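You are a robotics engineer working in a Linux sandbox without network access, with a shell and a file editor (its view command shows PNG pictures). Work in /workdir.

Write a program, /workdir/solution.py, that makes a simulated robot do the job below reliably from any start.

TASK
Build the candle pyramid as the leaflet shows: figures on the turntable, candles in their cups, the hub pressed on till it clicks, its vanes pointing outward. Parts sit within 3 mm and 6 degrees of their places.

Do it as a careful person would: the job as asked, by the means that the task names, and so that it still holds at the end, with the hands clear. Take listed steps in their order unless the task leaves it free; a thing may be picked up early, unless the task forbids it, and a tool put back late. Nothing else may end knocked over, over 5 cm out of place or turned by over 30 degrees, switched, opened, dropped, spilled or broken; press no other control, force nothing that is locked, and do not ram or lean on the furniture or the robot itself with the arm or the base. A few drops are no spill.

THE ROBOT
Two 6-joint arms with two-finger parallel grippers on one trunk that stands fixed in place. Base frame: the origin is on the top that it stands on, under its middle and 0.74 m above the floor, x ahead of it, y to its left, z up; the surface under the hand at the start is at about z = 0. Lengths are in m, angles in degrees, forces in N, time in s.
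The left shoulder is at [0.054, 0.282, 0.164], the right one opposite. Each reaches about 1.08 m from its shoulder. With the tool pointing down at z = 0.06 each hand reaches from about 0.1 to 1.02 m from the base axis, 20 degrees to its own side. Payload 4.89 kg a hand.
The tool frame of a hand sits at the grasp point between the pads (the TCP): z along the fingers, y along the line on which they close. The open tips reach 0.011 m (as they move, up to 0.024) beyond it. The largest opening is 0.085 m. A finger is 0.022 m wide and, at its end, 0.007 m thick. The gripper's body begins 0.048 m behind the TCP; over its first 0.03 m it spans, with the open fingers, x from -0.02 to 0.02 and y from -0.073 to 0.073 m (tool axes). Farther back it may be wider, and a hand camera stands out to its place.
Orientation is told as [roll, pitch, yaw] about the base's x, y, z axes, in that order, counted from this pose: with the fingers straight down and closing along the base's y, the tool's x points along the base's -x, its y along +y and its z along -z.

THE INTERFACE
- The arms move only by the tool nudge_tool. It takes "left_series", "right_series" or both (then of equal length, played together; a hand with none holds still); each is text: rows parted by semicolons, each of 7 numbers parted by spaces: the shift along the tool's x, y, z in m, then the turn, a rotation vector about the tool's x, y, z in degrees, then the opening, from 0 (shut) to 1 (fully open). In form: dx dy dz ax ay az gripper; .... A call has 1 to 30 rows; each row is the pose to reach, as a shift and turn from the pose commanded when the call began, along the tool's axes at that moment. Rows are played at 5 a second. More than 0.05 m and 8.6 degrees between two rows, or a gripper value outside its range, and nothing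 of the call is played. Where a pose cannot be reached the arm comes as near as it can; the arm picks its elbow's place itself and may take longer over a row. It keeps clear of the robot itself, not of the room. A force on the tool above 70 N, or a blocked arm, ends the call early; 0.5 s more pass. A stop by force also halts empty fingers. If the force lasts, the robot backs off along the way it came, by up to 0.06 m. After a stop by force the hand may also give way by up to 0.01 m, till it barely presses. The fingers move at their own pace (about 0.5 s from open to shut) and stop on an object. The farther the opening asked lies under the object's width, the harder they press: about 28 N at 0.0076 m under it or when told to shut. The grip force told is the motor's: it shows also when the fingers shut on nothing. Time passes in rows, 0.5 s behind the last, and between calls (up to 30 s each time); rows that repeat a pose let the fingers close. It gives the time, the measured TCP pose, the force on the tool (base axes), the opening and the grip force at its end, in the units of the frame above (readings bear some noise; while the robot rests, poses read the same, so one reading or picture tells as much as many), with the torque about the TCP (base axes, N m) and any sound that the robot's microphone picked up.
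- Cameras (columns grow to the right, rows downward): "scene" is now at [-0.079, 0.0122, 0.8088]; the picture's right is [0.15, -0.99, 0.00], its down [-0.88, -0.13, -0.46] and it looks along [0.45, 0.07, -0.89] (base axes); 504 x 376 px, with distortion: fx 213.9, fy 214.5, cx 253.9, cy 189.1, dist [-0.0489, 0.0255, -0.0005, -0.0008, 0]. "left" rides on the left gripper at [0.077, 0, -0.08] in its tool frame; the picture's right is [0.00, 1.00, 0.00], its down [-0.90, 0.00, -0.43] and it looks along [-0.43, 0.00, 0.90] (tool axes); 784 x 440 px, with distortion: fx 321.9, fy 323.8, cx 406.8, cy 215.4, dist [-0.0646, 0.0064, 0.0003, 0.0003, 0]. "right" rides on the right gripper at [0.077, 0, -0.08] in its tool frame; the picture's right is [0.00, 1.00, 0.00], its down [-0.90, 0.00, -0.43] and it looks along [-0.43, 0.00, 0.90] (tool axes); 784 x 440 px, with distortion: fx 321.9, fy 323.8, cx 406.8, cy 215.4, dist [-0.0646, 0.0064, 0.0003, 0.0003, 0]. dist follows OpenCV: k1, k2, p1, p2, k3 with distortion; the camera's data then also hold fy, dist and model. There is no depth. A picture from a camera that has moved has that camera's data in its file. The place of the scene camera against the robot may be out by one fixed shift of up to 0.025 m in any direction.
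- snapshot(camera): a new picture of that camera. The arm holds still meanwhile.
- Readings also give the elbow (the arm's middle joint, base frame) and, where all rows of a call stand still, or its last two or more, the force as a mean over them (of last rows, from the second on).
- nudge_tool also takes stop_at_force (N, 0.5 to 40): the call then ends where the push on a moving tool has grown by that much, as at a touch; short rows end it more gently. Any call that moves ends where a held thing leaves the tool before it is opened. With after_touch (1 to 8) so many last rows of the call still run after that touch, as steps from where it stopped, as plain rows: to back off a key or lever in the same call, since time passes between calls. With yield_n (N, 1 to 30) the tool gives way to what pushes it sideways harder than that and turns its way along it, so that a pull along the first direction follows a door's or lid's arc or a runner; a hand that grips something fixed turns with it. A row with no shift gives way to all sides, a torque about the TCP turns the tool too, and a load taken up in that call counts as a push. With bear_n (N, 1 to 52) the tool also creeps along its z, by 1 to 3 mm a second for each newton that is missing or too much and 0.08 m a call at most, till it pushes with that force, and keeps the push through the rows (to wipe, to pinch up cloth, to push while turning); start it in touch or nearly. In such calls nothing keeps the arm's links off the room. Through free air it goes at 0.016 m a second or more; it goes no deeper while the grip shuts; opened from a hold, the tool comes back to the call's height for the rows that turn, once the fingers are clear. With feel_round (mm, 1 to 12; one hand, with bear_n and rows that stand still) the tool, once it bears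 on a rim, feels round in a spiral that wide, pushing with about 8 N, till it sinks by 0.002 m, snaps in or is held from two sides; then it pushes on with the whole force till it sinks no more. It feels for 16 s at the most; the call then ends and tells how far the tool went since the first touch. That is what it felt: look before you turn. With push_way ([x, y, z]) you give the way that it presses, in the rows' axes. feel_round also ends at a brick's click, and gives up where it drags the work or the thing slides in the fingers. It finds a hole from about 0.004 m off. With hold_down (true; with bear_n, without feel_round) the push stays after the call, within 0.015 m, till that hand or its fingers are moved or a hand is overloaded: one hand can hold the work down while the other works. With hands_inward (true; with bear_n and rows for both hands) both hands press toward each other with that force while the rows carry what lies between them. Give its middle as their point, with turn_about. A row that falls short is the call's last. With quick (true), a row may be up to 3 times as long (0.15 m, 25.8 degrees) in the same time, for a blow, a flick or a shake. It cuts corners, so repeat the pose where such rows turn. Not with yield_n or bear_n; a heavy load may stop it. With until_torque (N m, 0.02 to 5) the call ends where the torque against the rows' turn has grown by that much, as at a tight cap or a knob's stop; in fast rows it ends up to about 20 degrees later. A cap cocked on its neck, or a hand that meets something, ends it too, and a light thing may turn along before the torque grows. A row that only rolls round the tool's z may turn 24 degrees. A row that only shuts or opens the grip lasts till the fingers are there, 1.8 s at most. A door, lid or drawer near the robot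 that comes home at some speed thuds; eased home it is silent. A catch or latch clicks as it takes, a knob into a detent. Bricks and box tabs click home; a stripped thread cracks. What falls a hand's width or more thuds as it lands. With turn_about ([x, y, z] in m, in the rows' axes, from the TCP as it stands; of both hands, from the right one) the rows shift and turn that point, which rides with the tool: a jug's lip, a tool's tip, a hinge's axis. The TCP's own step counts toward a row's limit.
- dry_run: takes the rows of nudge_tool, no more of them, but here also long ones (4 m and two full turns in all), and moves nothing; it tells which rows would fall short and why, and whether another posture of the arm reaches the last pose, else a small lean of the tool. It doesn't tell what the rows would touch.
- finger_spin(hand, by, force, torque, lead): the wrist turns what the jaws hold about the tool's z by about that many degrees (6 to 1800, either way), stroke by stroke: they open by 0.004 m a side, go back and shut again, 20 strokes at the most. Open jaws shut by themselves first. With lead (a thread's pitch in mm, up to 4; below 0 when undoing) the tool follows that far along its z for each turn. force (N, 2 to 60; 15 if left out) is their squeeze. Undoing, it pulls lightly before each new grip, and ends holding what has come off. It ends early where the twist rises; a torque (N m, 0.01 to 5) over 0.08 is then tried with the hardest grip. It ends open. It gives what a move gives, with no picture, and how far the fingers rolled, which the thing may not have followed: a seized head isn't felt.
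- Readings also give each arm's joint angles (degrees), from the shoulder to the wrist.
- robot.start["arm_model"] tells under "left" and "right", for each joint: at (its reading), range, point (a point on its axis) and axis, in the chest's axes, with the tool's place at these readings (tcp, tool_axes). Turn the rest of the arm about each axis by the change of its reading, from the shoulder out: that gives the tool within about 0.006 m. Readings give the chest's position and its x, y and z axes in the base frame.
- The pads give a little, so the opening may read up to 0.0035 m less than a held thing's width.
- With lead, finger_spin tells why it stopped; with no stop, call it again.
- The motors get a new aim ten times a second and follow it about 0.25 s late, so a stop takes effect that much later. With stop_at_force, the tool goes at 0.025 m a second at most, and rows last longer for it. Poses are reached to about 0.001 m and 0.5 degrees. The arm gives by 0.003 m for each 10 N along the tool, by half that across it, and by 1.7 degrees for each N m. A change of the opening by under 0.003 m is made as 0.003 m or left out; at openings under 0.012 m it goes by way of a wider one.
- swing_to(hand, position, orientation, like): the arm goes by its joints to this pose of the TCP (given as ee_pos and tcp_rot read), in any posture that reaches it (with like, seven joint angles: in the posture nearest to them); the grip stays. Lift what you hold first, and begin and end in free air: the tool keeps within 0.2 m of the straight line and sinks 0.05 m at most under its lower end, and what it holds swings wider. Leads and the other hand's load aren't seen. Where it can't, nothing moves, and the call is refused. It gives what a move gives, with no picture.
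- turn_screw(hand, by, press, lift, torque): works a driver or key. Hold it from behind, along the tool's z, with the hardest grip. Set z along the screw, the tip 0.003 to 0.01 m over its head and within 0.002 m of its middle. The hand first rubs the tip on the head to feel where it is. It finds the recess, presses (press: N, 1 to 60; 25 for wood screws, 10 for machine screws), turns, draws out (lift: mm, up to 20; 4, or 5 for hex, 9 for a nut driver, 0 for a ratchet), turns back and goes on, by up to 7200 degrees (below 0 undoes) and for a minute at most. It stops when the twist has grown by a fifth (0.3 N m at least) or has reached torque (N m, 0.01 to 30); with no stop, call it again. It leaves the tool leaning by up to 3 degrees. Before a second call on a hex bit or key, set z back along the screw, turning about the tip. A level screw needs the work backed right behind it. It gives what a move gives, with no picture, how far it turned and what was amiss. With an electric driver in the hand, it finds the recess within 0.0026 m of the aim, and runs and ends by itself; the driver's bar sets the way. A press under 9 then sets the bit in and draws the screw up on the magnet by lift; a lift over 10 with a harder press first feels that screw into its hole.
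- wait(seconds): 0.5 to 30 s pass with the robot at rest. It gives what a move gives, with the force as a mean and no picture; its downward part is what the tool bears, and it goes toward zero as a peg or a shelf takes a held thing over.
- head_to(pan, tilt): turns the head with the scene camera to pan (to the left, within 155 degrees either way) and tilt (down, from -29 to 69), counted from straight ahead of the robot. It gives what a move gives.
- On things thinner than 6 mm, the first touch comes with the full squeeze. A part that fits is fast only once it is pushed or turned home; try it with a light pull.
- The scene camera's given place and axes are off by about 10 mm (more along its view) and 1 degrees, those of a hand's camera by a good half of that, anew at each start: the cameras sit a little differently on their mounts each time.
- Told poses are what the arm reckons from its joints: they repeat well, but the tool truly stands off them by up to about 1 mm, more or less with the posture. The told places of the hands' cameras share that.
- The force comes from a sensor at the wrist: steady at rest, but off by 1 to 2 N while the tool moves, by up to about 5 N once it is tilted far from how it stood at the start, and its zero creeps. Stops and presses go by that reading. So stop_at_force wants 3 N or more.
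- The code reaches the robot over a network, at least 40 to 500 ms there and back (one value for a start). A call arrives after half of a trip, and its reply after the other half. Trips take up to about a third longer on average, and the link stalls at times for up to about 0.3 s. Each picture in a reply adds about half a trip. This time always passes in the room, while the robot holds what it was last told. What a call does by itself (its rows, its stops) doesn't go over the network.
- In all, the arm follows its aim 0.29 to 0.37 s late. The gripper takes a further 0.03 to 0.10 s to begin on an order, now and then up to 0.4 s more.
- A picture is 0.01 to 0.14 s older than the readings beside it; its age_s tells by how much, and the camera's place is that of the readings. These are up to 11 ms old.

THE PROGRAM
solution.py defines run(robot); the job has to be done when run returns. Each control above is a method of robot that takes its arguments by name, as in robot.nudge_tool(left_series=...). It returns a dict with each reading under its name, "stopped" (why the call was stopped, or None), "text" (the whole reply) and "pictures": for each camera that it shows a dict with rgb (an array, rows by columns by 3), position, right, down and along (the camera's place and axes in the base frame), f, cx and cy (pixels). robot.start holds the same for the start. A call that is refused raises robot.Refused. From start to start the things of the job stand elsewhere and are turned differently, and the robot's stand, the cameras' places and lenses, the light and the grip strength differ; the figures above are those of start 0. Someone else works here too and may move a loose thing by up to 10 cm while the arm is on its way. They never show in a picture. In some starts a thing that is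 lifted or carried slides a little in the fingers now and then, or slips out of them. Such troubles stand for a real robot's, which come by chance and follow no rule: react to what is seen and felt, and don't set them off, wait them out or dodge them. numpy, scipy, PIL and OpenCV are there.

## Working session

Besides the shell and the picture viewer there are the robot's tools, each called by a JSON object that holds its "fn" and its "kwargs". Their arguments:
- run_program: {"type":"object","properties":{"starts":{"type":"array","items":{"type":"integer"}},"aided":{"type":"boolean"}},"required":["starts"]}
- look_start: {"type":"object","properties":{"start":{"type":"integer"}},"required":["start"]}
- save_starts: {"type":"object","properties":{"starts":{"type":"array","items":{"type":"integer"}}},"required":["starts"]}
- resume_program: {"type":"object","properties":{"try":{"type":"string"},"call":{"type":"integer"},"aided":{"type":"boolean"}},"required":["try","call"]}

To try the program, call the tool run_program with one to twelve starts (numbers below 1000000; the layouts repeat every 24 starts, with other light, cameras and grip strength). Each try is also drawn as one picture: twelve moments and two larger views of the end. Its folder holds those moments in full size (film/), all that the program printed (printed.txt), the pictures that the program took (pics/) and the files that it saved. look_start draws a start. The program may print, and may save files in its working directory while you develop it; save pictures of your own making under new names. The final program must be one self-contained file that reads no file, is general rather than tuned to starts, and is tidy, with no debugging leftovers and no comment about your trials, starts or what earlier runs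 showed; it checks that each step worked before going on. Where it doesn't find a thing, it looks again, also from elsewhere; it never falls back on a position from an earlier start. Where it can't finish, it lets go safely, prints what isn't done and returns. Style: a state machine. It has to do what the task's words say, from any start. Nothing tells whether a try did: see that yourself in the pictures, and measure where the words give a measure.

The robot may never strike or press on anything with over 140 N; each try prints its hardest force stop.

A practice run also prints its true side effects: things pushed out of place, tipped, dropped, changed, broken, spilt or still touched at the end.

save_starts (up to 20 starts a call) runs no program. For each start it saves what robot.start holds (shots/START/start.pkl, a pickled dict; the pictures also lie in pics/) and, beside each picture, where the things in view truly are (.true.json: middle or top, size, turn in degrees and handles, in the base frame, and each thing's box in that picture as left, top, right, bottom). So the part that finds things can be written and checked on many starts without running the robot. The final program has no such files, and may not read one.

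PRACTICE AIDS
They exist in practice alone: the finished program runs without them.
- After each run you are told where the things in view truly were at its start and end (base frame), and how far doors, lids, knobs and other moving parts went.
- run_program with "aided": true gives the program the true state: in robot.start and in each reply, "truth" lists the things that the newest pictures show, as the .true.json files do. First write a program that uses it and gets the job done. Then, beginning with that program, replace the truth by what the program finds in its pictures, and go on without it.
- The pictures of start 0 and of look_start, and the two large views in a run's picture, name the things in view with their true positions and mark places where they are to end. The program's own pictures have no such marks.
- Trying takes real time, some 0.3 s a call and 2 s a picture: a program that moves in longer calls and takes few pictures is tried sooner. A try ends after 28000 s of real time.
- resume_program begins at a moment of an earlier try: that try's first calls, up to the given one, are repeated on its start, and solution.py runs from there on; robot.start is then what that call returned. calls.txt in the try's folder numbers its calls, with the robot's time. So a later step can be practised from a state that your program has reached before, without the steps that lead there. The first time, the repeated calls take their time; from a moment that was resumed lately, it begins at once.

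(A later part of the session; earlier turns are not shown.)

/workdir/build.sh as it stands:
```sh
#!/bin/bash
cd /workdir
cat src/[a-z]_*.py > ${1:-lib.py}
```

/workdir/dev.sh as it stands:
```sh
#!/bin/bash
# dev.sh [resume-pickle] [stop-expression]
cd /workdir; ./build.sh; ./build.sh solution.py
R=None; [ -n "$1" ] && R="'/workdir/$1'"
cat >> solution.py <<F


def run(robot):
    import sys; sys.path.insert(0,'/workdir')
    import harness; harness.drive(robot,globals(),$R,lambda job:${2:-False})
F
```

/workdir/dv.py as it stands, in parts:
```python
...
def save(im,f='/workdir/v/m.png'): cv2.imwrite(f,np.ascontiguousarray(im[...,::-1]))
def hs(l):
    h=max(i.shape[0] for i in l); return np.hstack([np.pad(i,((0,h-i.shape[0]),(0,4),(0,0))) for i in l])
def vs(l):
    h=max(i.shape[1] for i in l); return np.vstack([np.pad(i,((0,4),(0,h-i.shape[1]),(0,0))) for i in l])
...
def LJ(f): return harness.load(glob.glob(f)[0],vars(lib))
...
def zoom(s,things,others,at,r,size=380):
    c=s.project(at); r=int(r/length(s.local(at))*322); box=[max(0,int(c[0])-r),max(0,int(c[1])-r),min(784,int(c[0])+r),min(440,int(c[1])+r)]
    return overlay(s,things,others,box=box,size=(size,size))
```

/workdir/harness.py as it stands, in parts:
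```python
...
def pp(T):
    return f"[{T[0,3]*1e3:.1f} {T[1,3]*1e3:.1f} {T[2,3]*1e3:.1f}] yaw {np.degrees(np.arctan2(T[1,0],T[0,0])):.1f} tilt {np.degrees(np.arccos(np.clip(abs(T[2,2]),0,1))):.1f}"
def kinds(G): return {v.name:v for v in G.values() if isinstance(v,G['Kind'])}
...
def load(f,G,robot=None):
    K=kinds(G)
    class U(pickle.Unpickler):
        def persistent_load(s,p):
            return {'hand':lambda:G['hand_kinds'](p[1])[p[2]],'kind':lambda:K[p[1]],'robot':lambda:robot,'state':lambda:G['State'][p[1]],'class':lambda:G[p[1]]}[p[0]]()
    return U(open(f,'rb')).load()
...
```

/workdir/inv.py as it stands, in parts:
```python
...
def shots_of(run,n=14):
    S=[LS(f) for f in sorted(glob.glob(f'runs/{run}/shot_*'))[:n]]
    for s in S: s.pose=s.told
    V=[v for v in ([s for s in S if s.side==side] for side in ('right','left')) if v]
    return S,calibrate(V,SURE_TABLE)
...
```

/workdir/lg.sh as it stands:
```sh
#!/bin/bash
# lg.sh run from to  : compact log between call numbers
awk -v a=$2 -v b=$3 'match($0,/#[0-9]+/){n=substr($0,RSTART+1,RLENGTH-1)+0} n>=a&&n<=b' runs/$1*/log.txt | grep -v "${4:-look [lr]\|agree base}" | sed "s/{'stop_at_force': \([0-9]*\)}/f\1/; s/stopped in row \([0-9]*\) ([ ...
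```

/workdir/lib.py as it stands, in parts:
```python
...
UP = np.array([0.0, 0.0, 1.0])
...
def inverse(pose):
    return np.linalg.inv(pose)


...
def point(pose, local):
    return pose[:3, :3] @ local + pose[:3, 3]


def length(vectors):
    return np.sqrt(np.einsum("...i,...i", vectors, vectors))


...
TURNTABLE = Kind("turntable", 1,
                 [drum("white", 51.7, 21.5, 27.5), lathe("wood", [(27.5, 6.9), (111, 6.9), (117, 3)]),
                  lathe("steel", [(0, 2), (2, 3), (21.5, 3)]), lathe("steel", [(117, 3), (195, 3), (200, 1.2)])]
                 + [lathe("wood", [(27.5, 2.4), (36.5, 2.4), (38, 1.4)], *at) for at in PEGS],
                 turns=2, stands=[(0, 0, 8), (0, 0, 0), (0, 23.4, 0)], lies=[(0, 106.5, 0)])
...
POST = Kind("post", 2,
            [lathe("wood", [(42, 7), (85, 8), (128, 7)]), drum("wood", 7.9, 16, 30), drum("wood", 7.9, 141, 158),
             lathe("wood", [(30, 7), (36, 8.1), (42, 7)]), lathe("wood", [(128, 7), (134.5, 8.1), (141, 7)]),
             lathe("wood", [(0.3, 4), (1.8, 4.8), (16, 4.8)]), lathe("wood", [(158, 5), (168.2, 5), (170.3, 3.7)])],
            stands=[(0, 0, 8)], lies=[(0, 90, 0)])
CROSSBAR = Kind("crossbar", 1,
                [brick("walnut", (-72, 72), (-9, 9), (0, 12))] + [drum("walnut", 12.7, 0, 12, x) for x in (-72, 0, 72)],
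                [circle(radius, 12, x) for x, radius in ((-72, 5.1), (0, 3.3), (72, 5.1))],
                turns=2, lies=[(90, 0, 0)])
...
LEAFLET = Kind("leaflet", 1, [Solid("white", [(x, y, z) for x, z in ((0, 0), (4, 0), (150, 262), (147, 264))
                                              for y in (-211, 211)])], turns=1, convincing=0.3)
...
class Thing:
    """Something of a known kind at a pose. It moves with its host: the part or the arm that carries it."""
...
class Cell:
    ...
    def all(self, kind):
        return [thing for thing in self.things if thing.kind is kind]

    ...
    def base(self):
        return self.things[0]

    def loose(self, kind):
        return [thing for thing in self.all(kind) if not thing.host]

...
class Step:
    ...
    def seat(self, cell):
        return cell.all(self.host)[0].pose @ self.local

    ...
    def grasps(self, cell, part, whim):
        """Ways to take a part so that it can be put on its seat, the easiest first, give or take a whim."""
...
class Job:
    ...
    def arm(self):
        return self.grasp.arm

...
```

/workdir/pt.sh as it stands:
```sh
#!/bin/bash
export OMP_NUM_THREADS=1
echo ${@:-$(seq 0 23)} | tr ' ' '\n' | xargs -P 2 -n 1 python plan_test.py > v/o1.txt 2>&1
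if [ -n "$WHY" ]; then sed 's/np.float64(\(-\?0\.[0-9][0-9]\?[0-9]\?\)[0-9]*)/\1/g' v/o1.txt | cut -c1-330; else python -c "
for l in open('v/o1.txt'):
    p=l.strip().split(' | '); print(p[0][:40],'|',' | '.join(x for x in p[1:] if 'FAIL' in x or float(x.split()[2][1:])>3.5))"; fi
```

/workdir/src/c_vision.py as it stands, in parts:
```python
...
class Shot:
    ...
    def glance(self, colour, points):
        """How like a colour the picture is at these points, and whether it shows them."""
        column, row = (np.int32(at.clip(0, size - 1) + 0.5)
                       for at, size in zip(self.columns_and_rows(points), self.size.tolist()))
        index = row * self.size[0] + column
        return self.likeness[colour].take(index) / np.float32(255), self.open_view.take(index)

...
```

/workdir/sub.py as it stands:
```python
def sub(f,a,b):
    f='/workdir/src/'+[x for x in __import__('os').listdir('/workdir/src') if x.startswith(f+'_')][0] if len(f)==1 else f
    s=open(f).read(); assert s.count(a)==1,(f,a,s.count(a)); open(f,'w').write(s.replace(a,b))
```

```bash
cd /workdir && export OMP_NUM_THREADS=1 && python t9.py 7 | head -7 & cd /workdir; export OMP_NUM_THREADS=1; python - <<'E'
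from inv import *
import harness
K=harness.kinds(vars(lib))
S,B=shots_of('020_start31'); W,A=pickle.load(open('v/world7.pkl','rb')); T=[Thing(K[n],p) for n,p in W]; L=[t for t in T if t.kind is LEAFLET][0]; print(pp(L.pose))
m=point(L.pose,[.06,-.21,.08])
I=[zoom(s,[L],[],m,.16,400) for s in S if s.glance('wood',m[None])[1][0]][:8]
save(vs([hs(I[:4]),hs(I[4:])]) if len(I)>4 else hs(I))
E
wait
```

```text
[489.9 228.4 1.6] yaw -5.6 tilt 0.3
7
   [246.1 -137.1 17.2] yaw  r0 45 pads -60..22               | r1 45 pads -22..60               | l0 20 wr1-things -38..22         | l1 20 wr1-things -22..38        
   [245.7 -199.8 17.2] yaw  r0 45 pads -38..22               | r1 45 pads -22..38               | l0 33 pads -30..22               | l1 33 pads -22..38              
   [494.5 -119.2 17.0] yaw  r0 44 pads -60..8                | r1 44 pads -8..60                | l0 41 wr1-things -30..-8         | l1 41 wr1-things 8..30          
   [494.5 -57.0 17.2] yaw - r0 11 links0/leaflet -52..-30    | r1 11 links0/leaflet 30..52      | l0 0 palm0/leaflet               | l1 0 palm0/leaflet              
   [245.4 -261.2 17.5] yaw  r0 49 pads -22..52               | r1 46 pads 15..22                | l0 49 pads -22..45               | l1 49 pads -38..30              
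   [494.3 -181.4 17.5] yaw  r0 44 pads -60..8                | r1 44 pads -8..60                | l0 38 pads -38..-15              | l1 38 pads 15..38               
```

View /workdir/v/m.png

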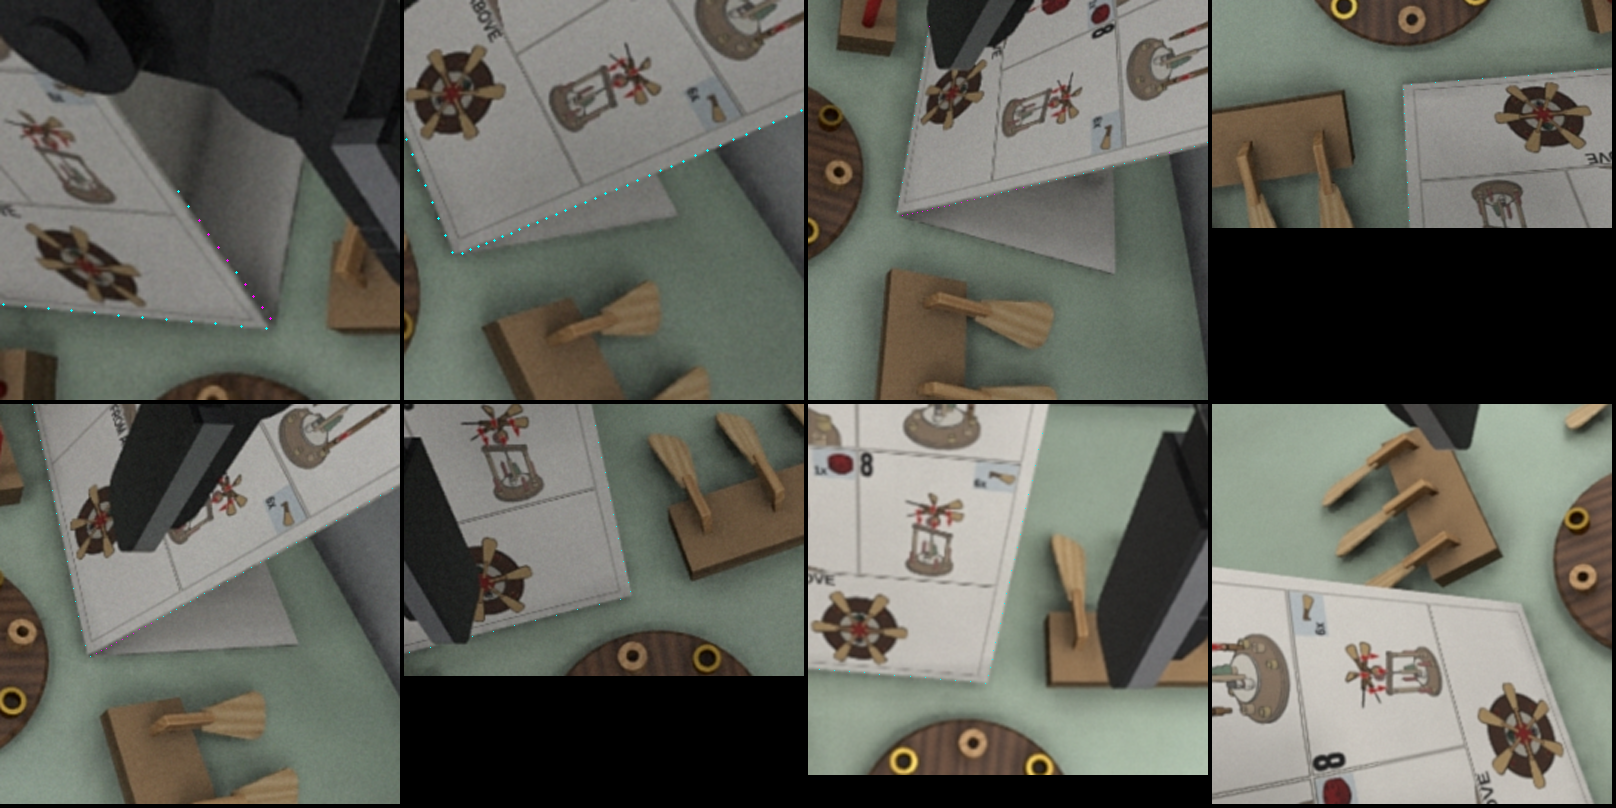

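```bash
cd /workdir && export OMP_NUM_THREADS=1 && python - <<'E'
from sub import sub
sub('j','for self.part in sorted(cell.loose(self.step.kind), key=lambda thing: length(thing.middle - cell.base.middle)):','for self.part in self.most_urgent_first():')
sub('j','''    def measure(self):''','''    def most_urgent_first(self):
        """The parts that suit the step, led by the one that would be hardest to take as the last of them."""
        parts = self.cell.loose(self.step.kind)
        *sooner, last = [step for step in self.steps if step.kind is self.step.kind and not step.part]
        later = copy.copy(self.cell)
        later.things = [thing for thing in later.things if thing not in parts]
        later.things += [Thing(step.kind, step.seat(later)) for step in sooner]
        if sooner:
            parts.sort(key=lambda part: -next((grasp.cost for grasp in last.grasps(later, part, 0)), np.inf))
        return parts

    def measure(self):''')
E
./build.sh; timeout 570 ./pt.sh 7 4; ./dev.sh
```

```text
7 74s turn l c2.7 z182 l45 y-139 w23/94/ | vane r c6.1 z34 l-38 y116 w32/289/62 6+1s
4 75s turn l c2.4 z179 l-60 y127 w23/248 | vane r c3.9 z34 l38 y-143 w27/323/62 6+3s | vane r c6.5 z41 l7 y-143 w27/128/62 4+1s
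```

{"fn": "run_program", "kwargs": {"starts": [48,49,53,54,55,68], "aided": true}}

```text
start 48: the program ran to its end; ended at 1961 s after 1261 calls; force stops 0; side effects: none; picture: runs/025_start48/film.png
truly, at the start (base frame, m): pyramid base middle [0.281, 0.045, 0.017], turned 10.0 degrees; turntable middle [0.26, 0.225, 0.108], turned -90.0 degrees; turned fir middle [0.176, 0.497, 0.028], turned 179.0 degrees; turned post middle [0.391, 0.431, 0.093], turned -74.0 degrees; turned post middle [0.403, 0.387, 0.093], turned -74.0 degrees; small candle middle [0.415, 0.343, 0.044], turned -74.0 degrees; small candle middle [0.428, 0.298, 0.044], turned -74.0 degrees; small candle middle [0.44, 0.254, 0.044], turned -74.0 degrees; small candle middle [0.452, 0.21, 0.044], turned -74.0 degrees; crossbar middle [0.353, -0.367, 0.006], turned -53.0 degrees; fan vane middle [0.256, -0.165, 0.018], turned -28.0 degrees; fan vane middle [0.228, -0.22, 0.018], turned -28.0 degrees; fan vane middle [0.199, -0.275, 0.018], turned -28.0 degrees; fan vane middle [0.542, -0.095, 0.018], turned -22.0 degrees; fan vane middle [0.519, -0.152, 0.018], turned -22.0 degrees; fan vane middle [0.497, -0.21, 0.018], turned -21.0 degrees
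truly, at the end (base frame, m): pyramid base middle [0.281, 0.045, 0.017], turned 10.0 degrees; turntable middle [0.281, 0.045, 0.116], turned -179.0 degrees; turned fir middle [0.281, 0.078, 0.071], turned -6.0 degrees; snowman middle [0.281, 0.012, 0.066], turned -172.0 degrees; turned post middle [0.352, 0.057, 0.101], turned -33.0 degrees; turned post middle [0.21, 0.033, 0.101], turned -43.0 degrees; small candle middle [0.415, 0.343, 0.044], turned -74.0 degrees; small candle middle [0.427, 0.298, 0.044], turned -74.0 degrees; small candle middle [0.44, 0.254, 0.044], turned -74.0 degrees; small candle middle [0.452, 0.21, 0.044], turned -74.0 degrees; crossbar middle [0.348, -0.372, 0.006], turned -52.0 degrees; fan vane middle [0.256, -0.165, 0.018], turned -28.0 degrees; fan vane middle [0.228, -0.22, 0.018], turned -28.0 degrees; fan vane middle [0.199, -0.275, 0.018], turned -28.0 degrees; fan vane middle [0.542, -0.095, 0.018], turned -22.0 degrees; fan vane middle [0.519, -0.152, 0.018], turned -22.0 degrees
GRIP: the fir is not where it was
INSERT: the crossbar does not go in
INSERT: the crossbar does not go in
INSERT: the crossbar does not go in
The post is no longer in its place.
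INSERT: the crossbar does not go in
The post is no longer in its place.
INSERT: the crossbar does not go in
INSERT: the crossbar does not go in
The post is no longer in its place.
INSERT: the crossbar does not go in
Not in place: crossbar, candle, candle, candle, candle, hub, vane, vane, vane, vane, vane, vane.
done 5 calls 1261 real 2207 cpu 242

start 49: the program ran to its end; ended at 1914 s after 1211 calls; force stops 0; side effects: none; picture: runs/025_start49/film.png
truly, at the start (base frame, m): pyramid base middle [0.332, -0.075, 0.017], turned 88.0 degrees; turntable middle [0.209, 0.253, 0.1], turned -124.0 degrees; turned fir middle [0.488, 0.358, 0.028], turned -98.0 degrees; snowman middle [0.371, 0.422, 0.023], turned -89.0 degrees; turned post middle [0.405, 0.315, 0.093], turned -88.0 degrees; turned post middle [0.407, 0.269, 0.093], turned -88.0 degrees; small candle middle [0.409, 0.223, 0.044], turned -88.0 degrees; small candle middle [0.411, 0.177, 0.044], turned -88.0 degrees; small candle middle [0.413, 0.131, 0.044], turned -88.0 degrees; small candle middle [0.414, 0.085, 0.044], turned -88.0 degrees; crossbar middle [0.427, -0.472, 0.006], turned -169.0 degrees; fan vane middle [0.278, -0.265, 0.018], turned -15.0 degrees; fan vane middle [0.263, -0.325, 0.018], turned -15.0 degrees; fan vane middle [0.247, -0.385, 0.018], turned -15.0 degrees; fan vane middle [0.443, -0.228, 0.018], turned 2.0 degrees; fan vane middle [0.446, -0.29, 0.018], turned 2.0 degrees
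truly, at the end (base frame, m): pyramid base middle [0.33, -0.075, 0.017], turned 88.0 degrees; turntable middle [0.331, -0.075, 0.116], turned -109.0 degrees; turned fir middle [0.362, -0.085, 0.071], turned -91.0 degrees; snowman middle [0.3, -0.064, 0.066], turned -166.0 degrees; turned post middle [0.333, -0.003, 0.101], turned 45.0 degrees; turned post middle [0.328, -0.146, 0.101], turned -135.0 degrees; small candle middle [0.409, 0.223, 0.044], turned -88.0 degrees; small candle middle [0.411, 0.177, 0.044], turned -88.0 degrees; small candle middle [0.412, 0.131, 0.044], turned -88.0 degrees; small candle middle [0.414, 0.085, 0.044], turned -88.0 degrees; crossbar middle [0.421, -0.475, 0.006], turned -169.0 degrees; fan vane middle [0.278, -0.265, 0.018], turned -15.0 degrees; fan vane middle [0.263, -0.325, 0.018], turned -15.0 degrees; fan vane middle [0.247, -0.385, 0.018], turned -15.0 degrees; fan vane middle [0.443, -0.228, 0.018], turned 2.0 degrees; fan vane middle [0.446, -0.29, 0.018], turned 2.0 degrees
LINE_UP: the crossbar does not line up
INSERT: the crossbar does not go in
The post is no longer in its place.
INSERT: the crossbar does not go in
The post is no longer in its place.
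INSERT: the crossbar does not go in
INSERT: the crossbar does not go in
INSERT: the crossbar does not go in
The post is no longer in its place.
The post is no longer in its place.
CARRY: there is no way to the seat
CARRY: there is no way to the seat
CARRY: there is no way to the seat
CARRY: there is no way to the seat
CARRY: there is no way to the seat
CARRY: there is no way to the seat
CARRY: there is no way to the seat
Not in place: post, post, crossbar, candle, candle, candle, candle, hub, vane, vane, vane, vane, vane, vane.
done 3 calls 1211 real 2205 cpu 274

start 53: the program ran to its end; ended at 1315 s after 446 calls; force stops 0; side effects: none; picture: runs/025_start53/film.png
truly, at the start (base frame, m): pyramid base middle [0.224, -0.083, 0.017], turned -92.0 degrees; turntable middle [0.238, 0.229, 0.1], turned 124.0 degrees; turned fir middle [0.319, 0.402, 0.028], turned -33.0 degrees; turned post middle [0.397, 0.226, 0.093], turned -85.0 degrees; turned post middle [0.401, 0.18, 0.093], turned -85.0 degrees; small candle middle [0.405, 0.134, 0.044], turned -85.0 degrees; small candle middle [0.409, 0.088, 0.044], turned -85.0 degrees; small candle middle [0.413, 0.042, 0.044], turned -85.0 degrees; small candle middle [0.417, -0.003, 0.044], turned -85.0 degrees; crossbar middle [0.452, -0.505, 0.006], turned 94.0 degrees; fan vane middle [0.29, -0.223, 0.018], turned 0.0 degrees; fan vane middle [0.29, -0.285, 0.018], turned 0.0 degrees; fan vane middle [0.29, -0.347, 0.018], turned 0.0 degrees; fan vane middle [0.51, -0.201, 0.018], turned -14.0 degrees; fan vane middle [0.496, -0.261, 0.018], turned -14.0 degrees; fan vane middle [0.482, -0.322, 0.018], turned -13.0 degrees
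truly, at the end (base frame, m): pyramid base middle [0.224, -0.085, 0.017], turned -92.0 degrees; turntable middle [0.243, -0.026, 0.109], turned -66.0 degrees; turned fir middle [0.204, -0.056, 0.086], turned -112.0 degrees; snowman middle [0.264, -0.051, 0.058], turned 3.0 degrees; turned post middle [0.221, -0.157, 0.101], turned 161.0 degrees; turned post middle [0.226, -0.013, 0.101], turned -169.0 degrees; small candle middle [0.406, 0.134, 0.044], turned -85.0 degrees; small candle middle [0.41, 0.089, 0.044], turned -85.0 degrees; small candle middle [0.413, 0.043, 0.044], turned -85.0 degrees; small candle middle [0.417, -0.003, 0.044], turned -85.0 degrees; crossbar middle [0.452, -0.505, 0.006], turned 94.0 degrees; fan vane middle [0.29, -0.223, 0.018], turned 0.0 degrees; fan vane middle [0.29, -0.284, 0.018], turned 0.0 degrees; fan vane middle [0.29, -0.347, 0.018], turned 0.0 degrees; fan vane middle [0.51, -0.201, 0.018], turned -14.0 degrees; fan vane middle [0.496, -0.261, 0.018], turned -14.0 degrees
INSERT: the crossbar does not go in
The turntable is no longer in its place.
The snowman is no longer in its place.
The fir is no longer in its place.
Not in place: turntable, snowman, fir, crossbar, candle, candle, candle, candle, hub, vane, vane, vane, vane, vane, vane.
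done 2 calls 446 real 1491 cpu 529

start 54: the program ran to its end; ended at 1242 s after 416 calls; force stops 0; side effects: none; picture: runs/025_start54/film.png
truly, at the start (base frame, m): pyramid base middle [0.317, -0.064, 0.017], turned -91.0 degrees; turntable middle [0.197, 0.248, 0.1], turned 81.0 degrees; snowman middle [0.318, 0.225, 0.023], turned 56.0 degrees; turned post middle [0.433, 0.323, 0.093], turned -95.0 degrees; turned post middle [0.428, 0.277, 0.093], turned -95.0 degrees; small candle middle [0.424, 0.231, 0.044], turned -95.0 degrees; small candle middle [0.42, 0.186, 0.044], turned -95.0 degrees; small candle middle [0.416, 0.14, 0.044], turned -95.0 degrees; small candle middle [0.412, 0.094, 0.044], turned -95.0 degrees; crossbar middle [0.406, -0.491, 0.006], turned 93.0 degrees; fan vane middle [0.285, -0.264, 0.018], turned -20.0 degrees; fan vane middle [0.264, -0.323, 0.018], turned -19.0 degrees; fan vane middle [0.244, -0.381, 0.018], turned -19.0 degrees; fan vane middle [0.523, -0.224, 0.018], turned -17.0 degrees; fan vane middle [0.505, -0.283, 0.018], turned -17.0 degrees; fan vane middle [0.487, -0.342, 0.018], turned -17.0 degrees
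truly, at the end (base frame, m): pyramid base middle [0.317, -0.064, 0.017], turned -91.0 degrees; turntable middle [0.317, -0.07, 0.134], turned 93.0 degrees; turned fir middle [0.284, -0.072, 0.089], turned -88.0 degrees; snowman middle [0.35, -0.068, 0.084], turned 168.0 degrees; turned post middle [0.37, 0.07, 0.034], turned -43.0 degrees; turned post middle [0.315, -0.136, 0.101], turned -144.0 degrees; small candle middle [0.424, 0.231, 0.044], turned -95.0 degrees; small candle middle [0.42, 0.186, 0.044], turned -95.0 degrees; small candle middle [0.416, 0.139, 0.044], turned -96.0 degrees; small candle middle [0.411, 0.094, 0.044], turned -95.0 degrees; crossbar middle [0.406, -0.492, 0.006], turned 93.0 degrees; fan vane middle [0.285, -0.264, 0.018], turned -20.0 degrees; fan vane middle [0.264, -0.323, 0.018], turned -19.0 degrees; fan vane middle [0.244, -0.381, 0.018], turned -19.0 degrees; fan vane middle [0.523, -0.224, 0.018], turned -17.0 degrees; fan vane middle [0.505, -0.283, 0.018], turned -17.0 degrees
INSERT: the crossbar does not go in
The turntable is no longer in its place.
The snowman is no longer in its place.
The fir is no longer in its place.
The post is no longer in its place.
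Not in place: turntable, snowman, fir, post, crossbar, candle, candle, candle, candle, hub, vane, vane, vane, vane, vane, vane.
done 1 calls 416 real 1494 cpu 602

start 55: the program ran to its end; ended at 1431 s after 670 calls; force stops 0; side effects: none; picture: runs/025_start55/film.png
truly, at the start (base frame, m): pyramid base middle [0.341, 0.04, 0.017], turned 176.0 degrees; turntable middle [0.157, 0.297, 0.093], turned 104.0 degrees; turned fir middle [0.348, 0.334, 0.028], turned 100.0 degrees; snowman middle [0.269, 0.459, 0.023], turned 112.0 degrees; turned post middle [0.416, 0.44, 0.093], turned -88.0 degrees; turned post middle [0.417, 0.394, 0.093], turned -88.0 degrees; small candle middle [0.419, 0.348, 0.044], turned -88.0 degrees; small candle middle [0.42, 0.302, 0.044], turned -88.0 degrees; small candle middle [0.422, 0.256, 0.044], turned -88.0 degrees; small candle middle [0.423, 0.21, 0.044], turned -88.0 degrees; crossbar middle [0.33, -0.393, 0.006], turned -154.0 degrees; fan vane middle [0.297, -0.136, 0.018], turned -1.0 degrees; fan vane middle [0.297, -0.198, 0.018], turned -1.0 degrees; fan vane middle [0.297, -0.26, 0.018], turned 0.0 degrees; fan vane middle [0.545, -0.056, 0.018], turned 0.0 degrees; fan vane middle [0.545, -0.118, 0.018], turned 0.0 degrees
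truly, at the end (base frame, m): pyramid base middle [0.34, 0.04, 0.017], turned 176.0 degrees; turntable middle [0.341, 0.041, 0.116], turned 1.0 degrees; turned fir middle [0.34, 0.073, 0.071], turned -72.0 degrees; snowman middle [0.341, 0.008, 0.066], turned 110.0 degrees; turned post middle [0.269, 0.045, 0.101], turned -176.0 degrees; turned post middle [0.412, 0.036, 0.101], turned -108.0 degrees; small candle middle [0.289, 0.099, 0.052], turned 163.0 degrees; small candle middle [0.282, -0.011, 0.052], turned 38.0 degrees; small candle middle [0.392, -0.018, 0.052], turned 70.0 degrees; small candle middle [0.399, 0.092, 0.052], turned 151.0 degrees; crossbar middle [0.34, 0.04, 0.176], turned -3.0 degrees; fan vane middle [0.407, 0.042, 0.229], turned 2.0 degrees; fan vane middle [0.309, -0.018, 0.229], turned -118.0 degrees; fan vane middle [0.306, 0.097, 0.229], turned 122.0 degrees; fan vane middle [0.274, 0.039, 0.229], turned -178.0 degrees; fan vane middle [0.376, -0.016, 0.229], turned -59.0 degrees
The pyramid is built.
done 17 calls 670 real 1343 cpu 169

start 68: the program ran to its end; ended at 806 s after 340 calls; force stops 0; side effects: none; picture: runs/025_start68/film.png
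truly, at the start (base frame, m): pyramid base middle [0.204, -0.082, 0.017], turned -91.0 degrees; turntable middle [0.085, 0.175, 0.1], turned -18.0 degrees; turned fir middle [0.209, 0.419, 0.028], turned 38.0 degrees; snowman middle [0.179, 0.108, 0.023], turned 88.0 degrees; turned post middle [0.463, 0.267, 0.093], turned -101.0 degrees; turned post middle [0.454, 0.222, 0.093], turned -101.0 degrees; small candle middle [0.446, 0.177, 0.044], turned -101.0 degrees; small candle middle [0.437, 0.132, 0.044], turned -101.0 degrees; small candle middle [0.428, 0.086, 0.044], turned -101.0 degrees; small candle middle [0.42, 0.041, 0.044], turned -101.0 degrees; crossbar middle [0.315, -0.546, 0.006], turned -3.0 degrees; fan vane middle [0.252, -0.235, 0.018], turned -12.0 degrees; fan vane middle [0.239, -0.296, 0.018], turned -12.0 degrees; fan vane middle [0.227, -0.357, 0.018], turned -12.0 degrees; fan vane middle [0.438, -0.235, 0.018], turned 12.0 degrees; fan vane middle [0.451, -0.296, 0.018], turned 12.0 degrees
truly, at the end (base frame, m): pyramid base middle [0.204, -0.082, 0.017], turned -91.0 degrees; turntable middle [0.201, -0.082, 0.116], turned 89.0 degrees; turned fir middle [0.243, 0.409, 0.028], turned 35.0 degrees; turned post middle [0.463, 0.267, 0.093], turned -101.0 degrees; turned post middle [0.454, 0.222, 0.093], turned -101.0 degrees; small candle middle [0.446, 0.177, 0.044], turned -101.0 degrees; small candle middle [0.437, 0.132, 0.044], turned -101.0 degrees; small candle middle [0.428, 0.086, 0.044], turned -101.0 degrees; small candle middle [0.42, 0.041, 0.044], turned -101.0 degrees; crossbar middle [0.315, -0.546, 0.006], turned -3.0 degrees; fan vane middle [0.252, -0.235, 0.018], turned -12.0 degrees; fan vane middle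 [0.239, -0.296, 0.018], turned -12.0 degrees; fan vane middle [0.227, -0.357, 0.018], turned -12.0 degrees; fan vane middle [0.438, -0.235, 0.018], turned 12.0 degrees; fan vane middle [0.451, -0.296, 0.018], turned 12.0 degrees; fan vane middle [0.464, -0.357, 0.018], turned 12.0 degrees
GRIP: the fingers shut to 22.3 mm
GRIP: the fir is not where it was
GRIP: the fingers shut to 22.3 mm
GRIP: the fingers shut to 22.3 mm
GRIP: the fingers shut to 22.3 mm
GRIP: the fingers shut to 21.2 mm
GRIP: the fingers shut to 22.3 mm
Not in place: fir, post, post, crossbar, candle, candle, candle, candle, hub, vane, vane, vane, vane, vane, vane.
done 2 calls 340 real 649 cpu 68
```

```bash
cd /workdir; for s in 55 48 54; do n=$(grep -m1 'LINE_UP.*crossbar' runs/025_start$s/log.txt | sed 's/.*#\([0-9]*\).*/\1/'); echo == $s; ./lg.sh 025_start$s $n $((n+32)) 'look [lr]\|agree' | cut -c1-130; done
```

```text
== 55
#226 l 17r  t509.1 [0.34, 0.167, 0.2853] F [2.0, 1.4, 1.0] w 0.0848   
LINE_UP #226 crossbar real 514 cpu 61
off seat [ 3.19  0.75 71.2 ] [ 0.7  0.6 -0.2] change [-0.2 -0.8  0.1] [ 0.8 -0.5 -0.1]
#229 r 8r f4 t512.8 [0.3406, 0.0395, 0.2457] F [-0.4, 1.7, -0.4] w 0.0248   
off seat [ 0.36 -0.7  49.1 ] [-0.1  0.1  0.2] change [-0.1  0.   0.2] [-0.2 -0.  -0. ]
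#232 r 30r f4 t520.8 [0.3407, 0.0391, 0.2162] F [0.0, 1.5, 0.5] w 0.0248   
#233 r 3r f4 t522.3 [0.3406, 0.0391, 0.2154] F [-0.2, 1.7, -0.4] w 0.0248   
off seat [ 0.57 -1.02 18.46] [-0.  -0.1 -0.2] change [0.1 0.2 0.2] [-0.1  0.  -0. ]
#236 r 4r f4 t525.2 [0.3402, 0.0387, 0.2159] F [-0.1, 0.7, -0.1] w 0.0248   
off seat [ 0.15 -1.47 19.12] [ 0.1 -0.1 -0.2] change [ 0.  -0.1 -0.2] [ 0.1 -0.   0. ]
INSERT #238 crossbar real 539 cpu 63
#239 r 27r f4 t529.7 [0.3401, 0.0383, 0.2083] F [-0.3, 1.8, 0.3] w 0.0248 FSTOP 13 
#240 r 19r f10 t532.0 [0.3399, 0.0388, 0.2073] F [-0.9, 1.9, 0.7] w 0.0248 FSTOP 8 
off seat [ 0.55 -1.09 10.88] [-0.3 -4.9 -0.3] change [ 0.6  0.2 -0.1] [-0.1  4.7  0.2]
#243 r 4r f8 t534.9 [0.34, 0.0381, 0.2155] F [-0.9, 1.7, -1.9] w 0.0248   
LINE_UP #243 crossbar real 552 cpu 64
off seat [ 0.84 -1.84 19.22] [-0.4 -4.7 -0.4] change [ 0.1 -0.2 -0.1] [-0.1  0.   0. ]
#246 r 9r f4 t538.8 [0.3412, 0.0377, 0.2457] F [-0.7, 1.7, -0.9] w 0.0248   
off seat [-0.64 -2.01 49.25] [ 0.1  0.  -0.3] change [-0.4  0.1 -0.3] [ 0.2 -0.  -0.1]
#249 r 4r f4 t541.6 [0.3421, 0.0392, 0.2452] F [-0.6, 1.5, -0.7] w 0.0248   
off seat [ 0.21 -0.49 48.81] [-0.1  0.1  0.2] change [ 0.1 -0.   0.1] [-0.2  0.   0. ]
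#252 r 4r f4 t544.4 [0.3421, 0.0392, 0.2452] F [-0.4, 1.5, -0.2] w 0.0248   
off seat [ 0.23 -0.43 48.79] [-0.1  0.   0.2] change [0. 0. 0.] [ 0. -0.  0.]
#255 r 4r f4 t547.4 [0.3417, 0.0379, 0.2453] F [-0.7, 1.8, -0.7] w 0.0248   
off seat [ 0.05 -1.84 48.64] [-0.1  0.1  0.2] change [ 0.1 -0.   0.1] [ 0. -0.  0.]
#258 r 30r f4 t555.4 [0.3421, 0.038, 0.2161] F [-0.2, 1.4, -0.1] w 0.0248   
== 48
#256 l 17r  t491.4 [0.2798, 0.1717, 0.2863] F [-2.0, 0.5, -0.8] w 0.0851   
LINE_UP #256 crossbar real 502 cpu 58
off seat [-1.02 -0.34 68.37] [-0.1  0.  -0.2] change [0.2 1.2 0.1] [-0.  -0.   0.3]
#259 r 7r f4 t494.4 [0.2811, 0.047, 0.2462] F [-0.4, -0.5, 0.3] w 0.0248   
off seat [-0.72  0.72 48.68] [0.1 0.1 0.3] change [-0.1 -0.3  0.3] [ 0.2 -0.  -0. ]
#262 r 4r f4 t496.8 [0.2812, 0.0469, 0.2463] F [-0.7, -0.2, 0.4] w 0.0248   
off seat [-0.48  0.58 48.68] [ 0.  -0.2 -0.1] change [ 0.1  0.1 -0. ] [ 0.1 -0.   0. ]
#265 r 4r f4 t499.2 [0.2814, 0.0455, 0.246] F [-0.3, -0.1, 0.4] w 0.0248   
off seat [-0.08 -0.79 48.53] [-0.  -0.2 -0.1] change [ 0.1 -0.   0.2] [-0.1  0.  -0. ]
#268 r 30r f4 t506.7 [0.2809, 0.0454, 0.2179] F [-0.4, -0.7, 0.6] w 0.0248   
#269 r 3r f4 t508.0 [0.2809, 0.0453, 0.217] F [-0.4, -0.8, 0.6] w 0.0248   
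off seat [-0.58 -0.78 19.35] [ 0.2 -0.2 -0.1] change [-0.  0. -0.] [ 0.3  0.1 -0. ]
#272 r 4r f4 t510.4 [0.2812, 0.0442, 0.2166] F [-1.1, 0.3, 1.0] w 0.0248   
off seat [-0.62 -2.15 19.19] [ 0.3  0.5 -0.6] change [-0.1  0.1 -0.3] [ 0.3  0.  -0. ]
#275 r 4r f4 t512.8 [0.2811, 0.0443, 0.2165] F [-1.0, -0.4, 0.8] w 0.0248   
off seat [-0.44 -2.34 19.12] [-0.3  0.  -0.1] change [0.1 0.  0.1] [-0.4  0.  -0. ]
#278 r 4r f4 t515.1 [0.2809, 0.0425, 0.2163] F [-0.8, -0.7, 0.5] w 0.0248   
off seat [-0.55 -4.04 18.7 ] [-0.4 -0.  -0. ] change [ 0.   0.  -0.2] [-0.1  0.  -0. ]
#281 r 4r f4 t517.5 [0.2819, 0.0445, 0.2161] F [-0.9, -0.4, 0.3] w 0.0248   
off seat [ 0.43 -1.88 18.55] [ 0.2 -0.2 -1.1] change [-0.  -0.3  0.2] [ 0.2 -0.   0. ]
INSERT #283 crossbar real 545 cpu 64
#284 r 26r f4 t521.6 [0.281, 0.0443, 0.2088] F [-1.1, -0.2, 1.1] w 0.0248 FSTOP 13 
#285 r 19r f10 t523.7 [0.2811, 0.0441, 0.2082] F [-1.8, -0.1, 0.6] w 0.0248 FSTOP 8 
off seat [ 0.39 -1.8  10.9 ] [ 1.2 -5.  -0.9] change [ 0.5  0.1 -0.3] [ 0.1  4.6 -0.2]
#288 r 4r f8 t526.1 [0.2813, 0.0442, 0.216] F [-1.1, -0.5, 0.1] w 0.0248   
LINE_UP #288 crossbar real 556 cpu 65
== 54
#217 l 28r  t464.0 [0.4438, -0.0637, 0.2868] F [0.2, 0.0, 0.1] w 0.0851   
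LINE_UP #217 crossbar real 456 cpu 59
off seat [-0.05  1.21 69.26] [-0.5  0.5 -0.2] change [ 0.3  0.5 -0.1] [-0.3  0.1  0.1]
#220 r 8r f4 t467.5 [0.316, -0.0635, 0.2449] F [0.0, 0.3, -0.5] w 0.0248   
off seat [-0.91  0.48 48.3 ] [ 0.  -0.1 -0.2] change [-0.3 -0.1 -0.1] [ 0. -0.  0.]
#223 r 30r f4 t475.3 [0.3167, -0.0641, 0.2171] F [-0.7, 0.5, -1.0] w 0.0248   
#224 r 3r f4 t476.6 [0.3168, -0.0641, 0.2158] F [-0.6, 0.8, -1.2] w 0.0248   
off seat [ 0.05 -0.21 19.31] [-0.1 -0.1  0.4] change [ 0.2 -0.1  0.1] [ 0.1  0.1 -0. ]
#227 r 4r f4 t479.2 [0.3158, -0.0641, 0.2156] F [-0.5, 0.0, -1.6] w 0.0248   
off seat [-1.   -0.18 19.13] [-0.   0.1 -0.2] change [-0.1  0.3 -0.1] [-0.3 -0.   0. ]
#230 r 4r f4 t481.9 [0.3147, -0.0639, 0.2157] F [-0.2, 0.2, -1.2] w 0.0248   
off seat [-2.1  -0.11 18.99] [-0.  -0.3 -0.2] change [-0.  -0.2  0. ] [ 0.4 -0.  -0. ]
INSERT #232 crossbar real 481 cpu 63
#233 r 26r f4 t485.1 [0.315, -0.0641, 0.2129] F [-0.2, 0.7, 0.3] w 0.0248 FSTOP 8 
#234 r 3r f8 t486.4 [0.3149, -0.0631, 0.2157] F [-0.5, 1.0, -1.0] w 0.0248   
LINE_UP #234 crossbar real 485 cpu 63
off seat [-1.73  0.8  19.22] [-0.1 -0.2 -0.1] change [-0.1 -0.   0.1] [-0.1  0.1 -0. ]
#237 r 10r f4 t490.2 [0.3141, -0.064, 0.2453] F [-0.3, 0.1, -1.3] w 0.0248   
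off seat [-2.8  -0.13 48.92] [-0.1 -0.  -0.2] change [ 0.1  0.1 -0. ] [-0.2 -0.   0. ]
#240 r 4r f4 t492.9 [0.3139, -0.0632, 0.2456] F [0.3, -0.1, -0.8] w 0.0248   
off seat [-2.71  1.03 48.78] [ 0.4 -0.1 -0.2] change [ 0.1  0.  -0.1] [ 0.1  0.  -0. ]
#243 r 4r f4 t495.5 [0.3152, -0.0642, 0.2453] F [0.3, 0.5, -0.5] w 0.0248   
off seat [-1.96 -0.11 48.69] [-0.1  0.3  0.4] change [-0.1 -0.1  0.1] [0.1 0.  0. ]
#246 r 30r f4 t503.3 [0.3161, -0.064, 0.217] F [0.0, 0.1, -1.4] w 0.0248   
#247 r 3r f4 t504.6 [0.3172, -0.064, 0.2161] F [0.2, 0.2, -0.9] w 0.0248   
off seat [ 0.27 -0.01 17.02] [-0.1  0.1 -0.1] change [0.  0.  2.6] [-0.3 -0.  -0. ]
```

```bash
cd /workdir && export OMP_NUM_THREADS=1 && cat > tips.py <<'E'
from dv import *
def show(run,lo,hi):
  for f in sorted(glob.glob(f'runs/{run}/job_*.pkl')):
    n=int(f.split('job_')[1][:4])
    if not lo<=n<=hi: continue
    j=LJ(f); c=j.cell
    if not j.step or j.step.kind not in (POST,CROSSBAR) or j.state.name not in ('INSERT','RELEASE','CHOOSE','RECOVER'): continue
    B=inverse(c.base.pose); tip=lambda t:np.round(1e3*point(B@t.pose,t.kind.corners.max(0)*UP),1)
    o=[tip(t) for t in c.all(POST)+c.all(TURNTABLE) if t.host]
    h=''
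    if j.step.kind is CROSSBAR and j.part.kind is CROSSBAR: h=[np.round(1e3*point(B@j.part.pose,[x,0,0]),1)[:2] for x in (-.072,.072)]
    print(n,j.state.name[:3],j.step.kind.name[:4],*o,'|',*h)
for a in sys.argv[1:]:
    run,lo,hi=a.split(':'); print(run); show(run,int(lo),int(hi))
E
python tips.py 025_start55:0:400 025_start48:0:330 025_start54:0:400 025_start53:0:310 025_start49:0:300
```

```text
025_start55
168 INS post [ 71.6  -0.2 205.1] [ -0.6  -0.4 215.8] |
171 REL post [ 71.7  -0.1 186.5] [ -0.8  -0.8 215.8] |
175 CHO post [ 71.8  -0.6 186.3] [ -0.9  -1.  215.8] |
201 INS post [-72.1   0.3 205.6] [ 69.9   2.6 186.2] [  0.   -0.9 215.8] |
204 REL post [-71.9   0.7 186.2] [ 69.4   3.2 186.1] [  0.2  -1.1 215.7] |
208 CHO post [-72.   -0.7 185.9] [ 69.    3.8 186.1] [  0.   -1.1 215.7] |
238 INS cros [-73.2   2.5 185.8] [ 72.3   0.9 186.1] [ -0.3   0.9 215.7] | [-72.2   1.7] [71.8  1.2]
261 INS cros [-73.1   2.4 185.6] [ 72.7   1.2 185.9] [ -0.    2.1 215.7] | [-72.4   2.5] [71.6  1.7]
284 INS cros [-73.4   3.1 185.4] [ 72.8   1.7 185.9] [ -0.7   1.4 215.8] | [-72.6   3.3] [71.4  1.2]
304 INS cros [-72.1  -0.4 185.8] [ 72.6   1.6 185.8] [  0.1   0.4 215.7] | [-71.8  -0.1] [72.2  1.4]
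307 REL cros [-72.4  -0.4 185.9] [ 72.2   1.  186. ] [  0.1   0.1 215.7] | [-72.4  -0.4] [71.6  1.1]
311 CHO cros [-72.4   0.3 186. ] [ 72.2  -0.  186.1] [ -0.1  -0.1 215.6] | [-72.1  -0.2] [71.9  0.1]
025_start48
197 INS post [ 72.9   0.1 205.5] [ -0.2   1.2 215.6] |
200 REL post [ 71.8  -0.5 186.2] [ -0.5   1.2 215.5] |
204 CHO post [ 71.9   0.6 185.9] [ -0.3   0.9 215.6] |
230 INS post [-71.8  -0.3 205.4] [ 72.6   0.6 185.8] [  0.8   1.  215.7] |
233 REL post [-71.6   0.1 186.5] [ 72.7   0.8 185.8] [  0.8   1.1 215.7] |
237 CHO post [-72.4   0.2 186.6] [ 72.9   0.6 185.7] [  0.6   0.7 215.8] |
283 INS cros [-73.5  -1.5 186.2] [ 72.3  -3.6 185.6] [ -0.1  -2.  215.8] | [-71.9  -0.6] [72.1 -3.3]
306 INS cros [-74.   -2.9 185.8] [ 72.4  -4.1 185.4] [ -1.6  -2.6 215.9] | [-73.5  -3. ] [70.5 -3.5]
326 INS cros [-74.1  -3.1 185.6] [ 72.5  -4.6 185.3] [ -0.6  -4.1 215.8] | [-72.   -3.1] [72.  -4.3]
025_start54
161 INS post [ 71.7  -0.4 205.5] [  0.2   0.6 215.7] |
164 REL post [ 71.8  -0.1 186.5] [  0.2   0.7 215.7] |
168 CHO post [ 72.2   0.1 186.3] [  0.4   0.7 215.7] |
192 INS post [ 72.6   1.  186.3] [-71.8  -0.1 206. ] [  0.3   0.5 215.7] |
195 REL post [ 73.1   1.6 186.3] [-72.   -0.5 185.9] [  0.4   0.8 215.7] |
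199 CHO post [ 72.    0.2 186.3] [-72.2   0.  186.1] [  0.5   1.5 215.6] |
232 INS cros [ 72.6   2.3 186.2] [-73.3   2.6 185.9] [  0.1   1.4 215.6] | [71.8  1.9] [-72.2   2.3]
255 INS cros [ 72.7   2.5 185.9] [-73.3   2.9 185.7] [ -0.8   3.8 215.5] | [71.1  2.6] [-72.9   3. ]
269 INS cros [ 72.7   2.5 185.8] [-73.3   2.8 185.5] [ -0.7   1.9 215.7] | [71.5  2.4] [-72.5   2.8]
286 INS cros [ 72.6   2.5 185.7] [-73.3   2.9 185.4] [  0.2   2.1 215.7] | [71.8  2.3] [-72.2   2.7]
303 INS cros [ 72.9   3.4 185.5] [-73.5   3.4 185.2] [  0.1   4.6 215.5] | [72.   3.2] [-72.    3.6]
320 INS cros [ 72.6   2.2 185.6] [-73.3   2.9 185. ] [  0.    2.4 215.6] | [71.7  1.5] [-72.3   3. ]
325 REC cros [ 72.3   3.5 185.6] [-73.8   3.6 185. ] [ -0.3   3.  215.5] | [70.6  1.5] [-72.8   2.9]
342 CHO cros [-73.8   3.6 185. ] | [-498.4 -104.6] [-354.8  -94.5]
025_start53
180 INS post [ 71.9  -0.1 205.4] [  0.8   4.  215.7] |
183 REL post [ 72.1  -0.4 186.6] [  0.    0.1 215.7] |
187 CHO post [ 72.5   0.3 186.4] [  0.1   0.1 215.6] |
210 INS post [-71.6   0.8 205.4] [ 70.9  -0.4 186.4] [ -0.    0.3 215.9] |
213 REL post [-71.6   0.4 186.2] [ 70.3  -1.  186.3] [ -0.    0.1 215.8] |
217 CHO post [-72.1  -0.1 186. ] [ 72.   -0.1 186.4] [ -0.1   0.1 215.9] |
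251 INS cros [-72.7   1.9 185.9] [ 72.1   0.1 186.3] [ -0.2   1.  215.8] | [-71.9   2.3] [72.1 -0.1]
268 INS cros [-72.8   2.3 185.6] [ 72.   -0.  186.3] [  0.    0.1 215.9] | [-72.    1.7] [72.   0.4]
285 INS cros [-73.    2.4 185.4] [ 72.1   0.2 186.2] [ -0.5   1.  215.8] | [-72.   2.] [72.   0.8]
308 INS cros [-73.3   3.1 185.2] [ 72.    0.3 186.2] [ -1.5   1.7 215.7] | [-73.2   3. ] [70.8 -0. ]
025_start49
165 INS post [ 72.2   0.1 205.1] [ -0.1   0.2 215.7] |
168 REL post [ 71.9   0.1 186.4] [ -0.    0.2 215.7] |
172 CHO post [ 72.6   0.6 186.1] [ -0.1   0.2 215.7] |
196 INS post [-72.3  -0.6 205.5] [ 72.6   0.6 186.1] [  0.2  -0.6 215.9] |
200 INS post [-72.9  -0.5 205.1] [ 72.6   0.6 186.1] [  0.2  -0.6 215.9] |
203 REL post [-72.2  -0.4 186.3] [ 72.6   0.6 186.1] [  0.2  -0.7 215.9] |
207 CHO post [-71.5   0.2 186.4] [ 72.5   0.1 186.1] [  0.1  -0.6 215.9] |
252 INS cros [-73.5   2.3 185.9] [ 73.3   4.  185.7] [ -0.    2.7 215.8] | [72.5  4. ] [-71.5   1.2]
272 INS cros [-73.5   2.4 185.6] [ 73.4   4.4 185.4] [ -0.7   3.3 215.8] | [71.7  5.1] [-72.2   1.1]
298 INS cros [-73.1   1.6 185.4] [ 73.5   5.1 185. ] [  0.2   3.9 215.7] | [72.3  5.3] [-71.6  -0.1]
```

```bash
cd /workdir && export OMP_NUM_THREADS=1 && cat > gs.py <<'E'
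from dv import *
for run in sorted(sum([glob.glob(f'runs/{a}*') for a in sys.argv[2:]],[])):
  o=[]
  for f in sorted(glob.glob(f'{run}/job_*.pkl')):
    if not ('CARRY' in f or 'RECOVER' in f): continue
    j=LJ(f)
    if j.grasp and j.step.kind.name in sys.argv[1]:
        t=j.grasp.tool; o.append(f"{f.split('job_')[1][:8]} {j.step.kind.name[:4]} {j.arm.side[0]} w{j.grasp.width*1e3:.1f}/{j.arm.width*1e3:.1f} lean {np.degrees(np.arcsin(t[2,0])):.0f}")
  print(run[5:],' | '.join(o))
E
python gs.py fir,snowman 025; python gs.py turntable,post,candle,hub,vane 025_start55; n=$(grep -m1 'GRIP.*fir' runs/025_start68/log.txt | sed 's/.*#\([0-9]*\).*/\1/'); ./lg.sh 025_start68 $n $((n+9)) xxx
```

```text
025_start48 0093_CAR snow l w25.0/24.8 lean -22 | 0120_REC fir l w28.6/50.4 lean -30 | 0157_CAR fir l w28.6/28.0 lean -30
025_start49 0091_CAR snow l w25.0/24.8 lean -22 | 0124_CAR fir l w28.6/28.1 lean -22
025_start53 0103_CAR snow l w25.0/24.8 lean -22 | 0134_CAR fir l w28.6/27.9 lean -22
025_start54 0091_CAR snow l w25.0/24.8 lean -22 | 0121_CAR fir l w28.6/28.1 lean -30
025_start55 0089_CAR snow l w25.0/24.5 lean -22 | 0125_CAR fir l w28.6/28.4 lean -30
025_start68 0095_CAR snow r w25.0/24.9 lean -22 | 0127_REC fir l w28.6/22.3 lean -30 | 0161_REC fir l w28.6/50.5 lean -30 | 0196_REC fir l w28.6/22.3 lean -30 | 0231_REC fir l w28.6/22.3 lean -38 | 0266_REC fir l w28.6/22.3 lean -30 | 0301_REC fir l w28.6/21.2 lean -38
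025_start55 0060_CAR turn l w6.0/5.9 lean 53 | 0155_CAR post l w16.0/15.7 lean -15 | 0188_CAR post l w16.0/15.7 lean -15 | 0324_CAR cand l w13.6/14.0 lean -22 | 0356_CAR cand l w13.6/13.7 lean -30 | 0387_CAR cand l w13.6/13.7 lean -30 | 0417_CAR cand l w13.6/13.7 lean -30 | 0447_CAR hub r w52.0/51.7 lean -15 | 0485_CAR vane r w8.0/7.9 lean -38 | 0515_CAR vane r w8.0/7.9 lean 7 | 0544_CAR vane r w8.0/7.9 lean 7 | 0573_CAR vane r w8.0/7.9 lean 0 | 0603_CAR vane r w8.0/7.9 lean 0 | 0632_CAR vane r w8.0/7.9 lean 7
#122 l 22r  t304.6 [0.2448, 0.3857, 0.0935] F [0.2, 0.1, -3.1] w 0.0505   
GRIP #122 fir real 355 cpu 43
#123 look l [240.8 390.3 89.2] yaw -44.0 tilt 29.8 off aim [ 1.5  0.6 -1.4]
agree fir 0.85 [208.5 418.7 0.3] yaw 15.6 tilt 0.1
#124 l 18r f8 t309.7 [0.2183, 0.4087, 0.0339] F [0.1, -0.5, -2.9] w 0.0505   
#125 look l [214.4 413.3 29.7] yaw -44.6 tilt 30.2 off aim [-0.3  0.7 -0.2]
agree fir 0.81 [208.8 418.4 0.3] yaw 14.8 tilt 0.2
#126 l 3r f8 t311.9 [0.2192, 0.408, 0.0339] F [0.3, -0.1, -3.4] w 0.0505   
#127 l 5r  t314.0 [0.2196, 0.4077, 0.0355] F [0.5, -1.1, 2.8] w 0.0223   
PRINT GRIP: the fingers shut to 22.3 mm
RECOVER #127 fir real 361 cpu 43
#128 l 5r  t316.6 [0.2195, 0.4077, 0.0356] F [0.4, 0.0, -3.3] w 0.0299   
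#129 l 16r f8 t320.8 [0.2438, 0.3825, 0.0942] F [-0.1, -0.1, -3.7] w 0.0299   
INSPECT #129 fir real 364 cpu 43
#131 l 22r  t326.7 [0.4815, 0.2347, 0.5852] F [0.5, -0.8, -0.3] w 0.0299   
```

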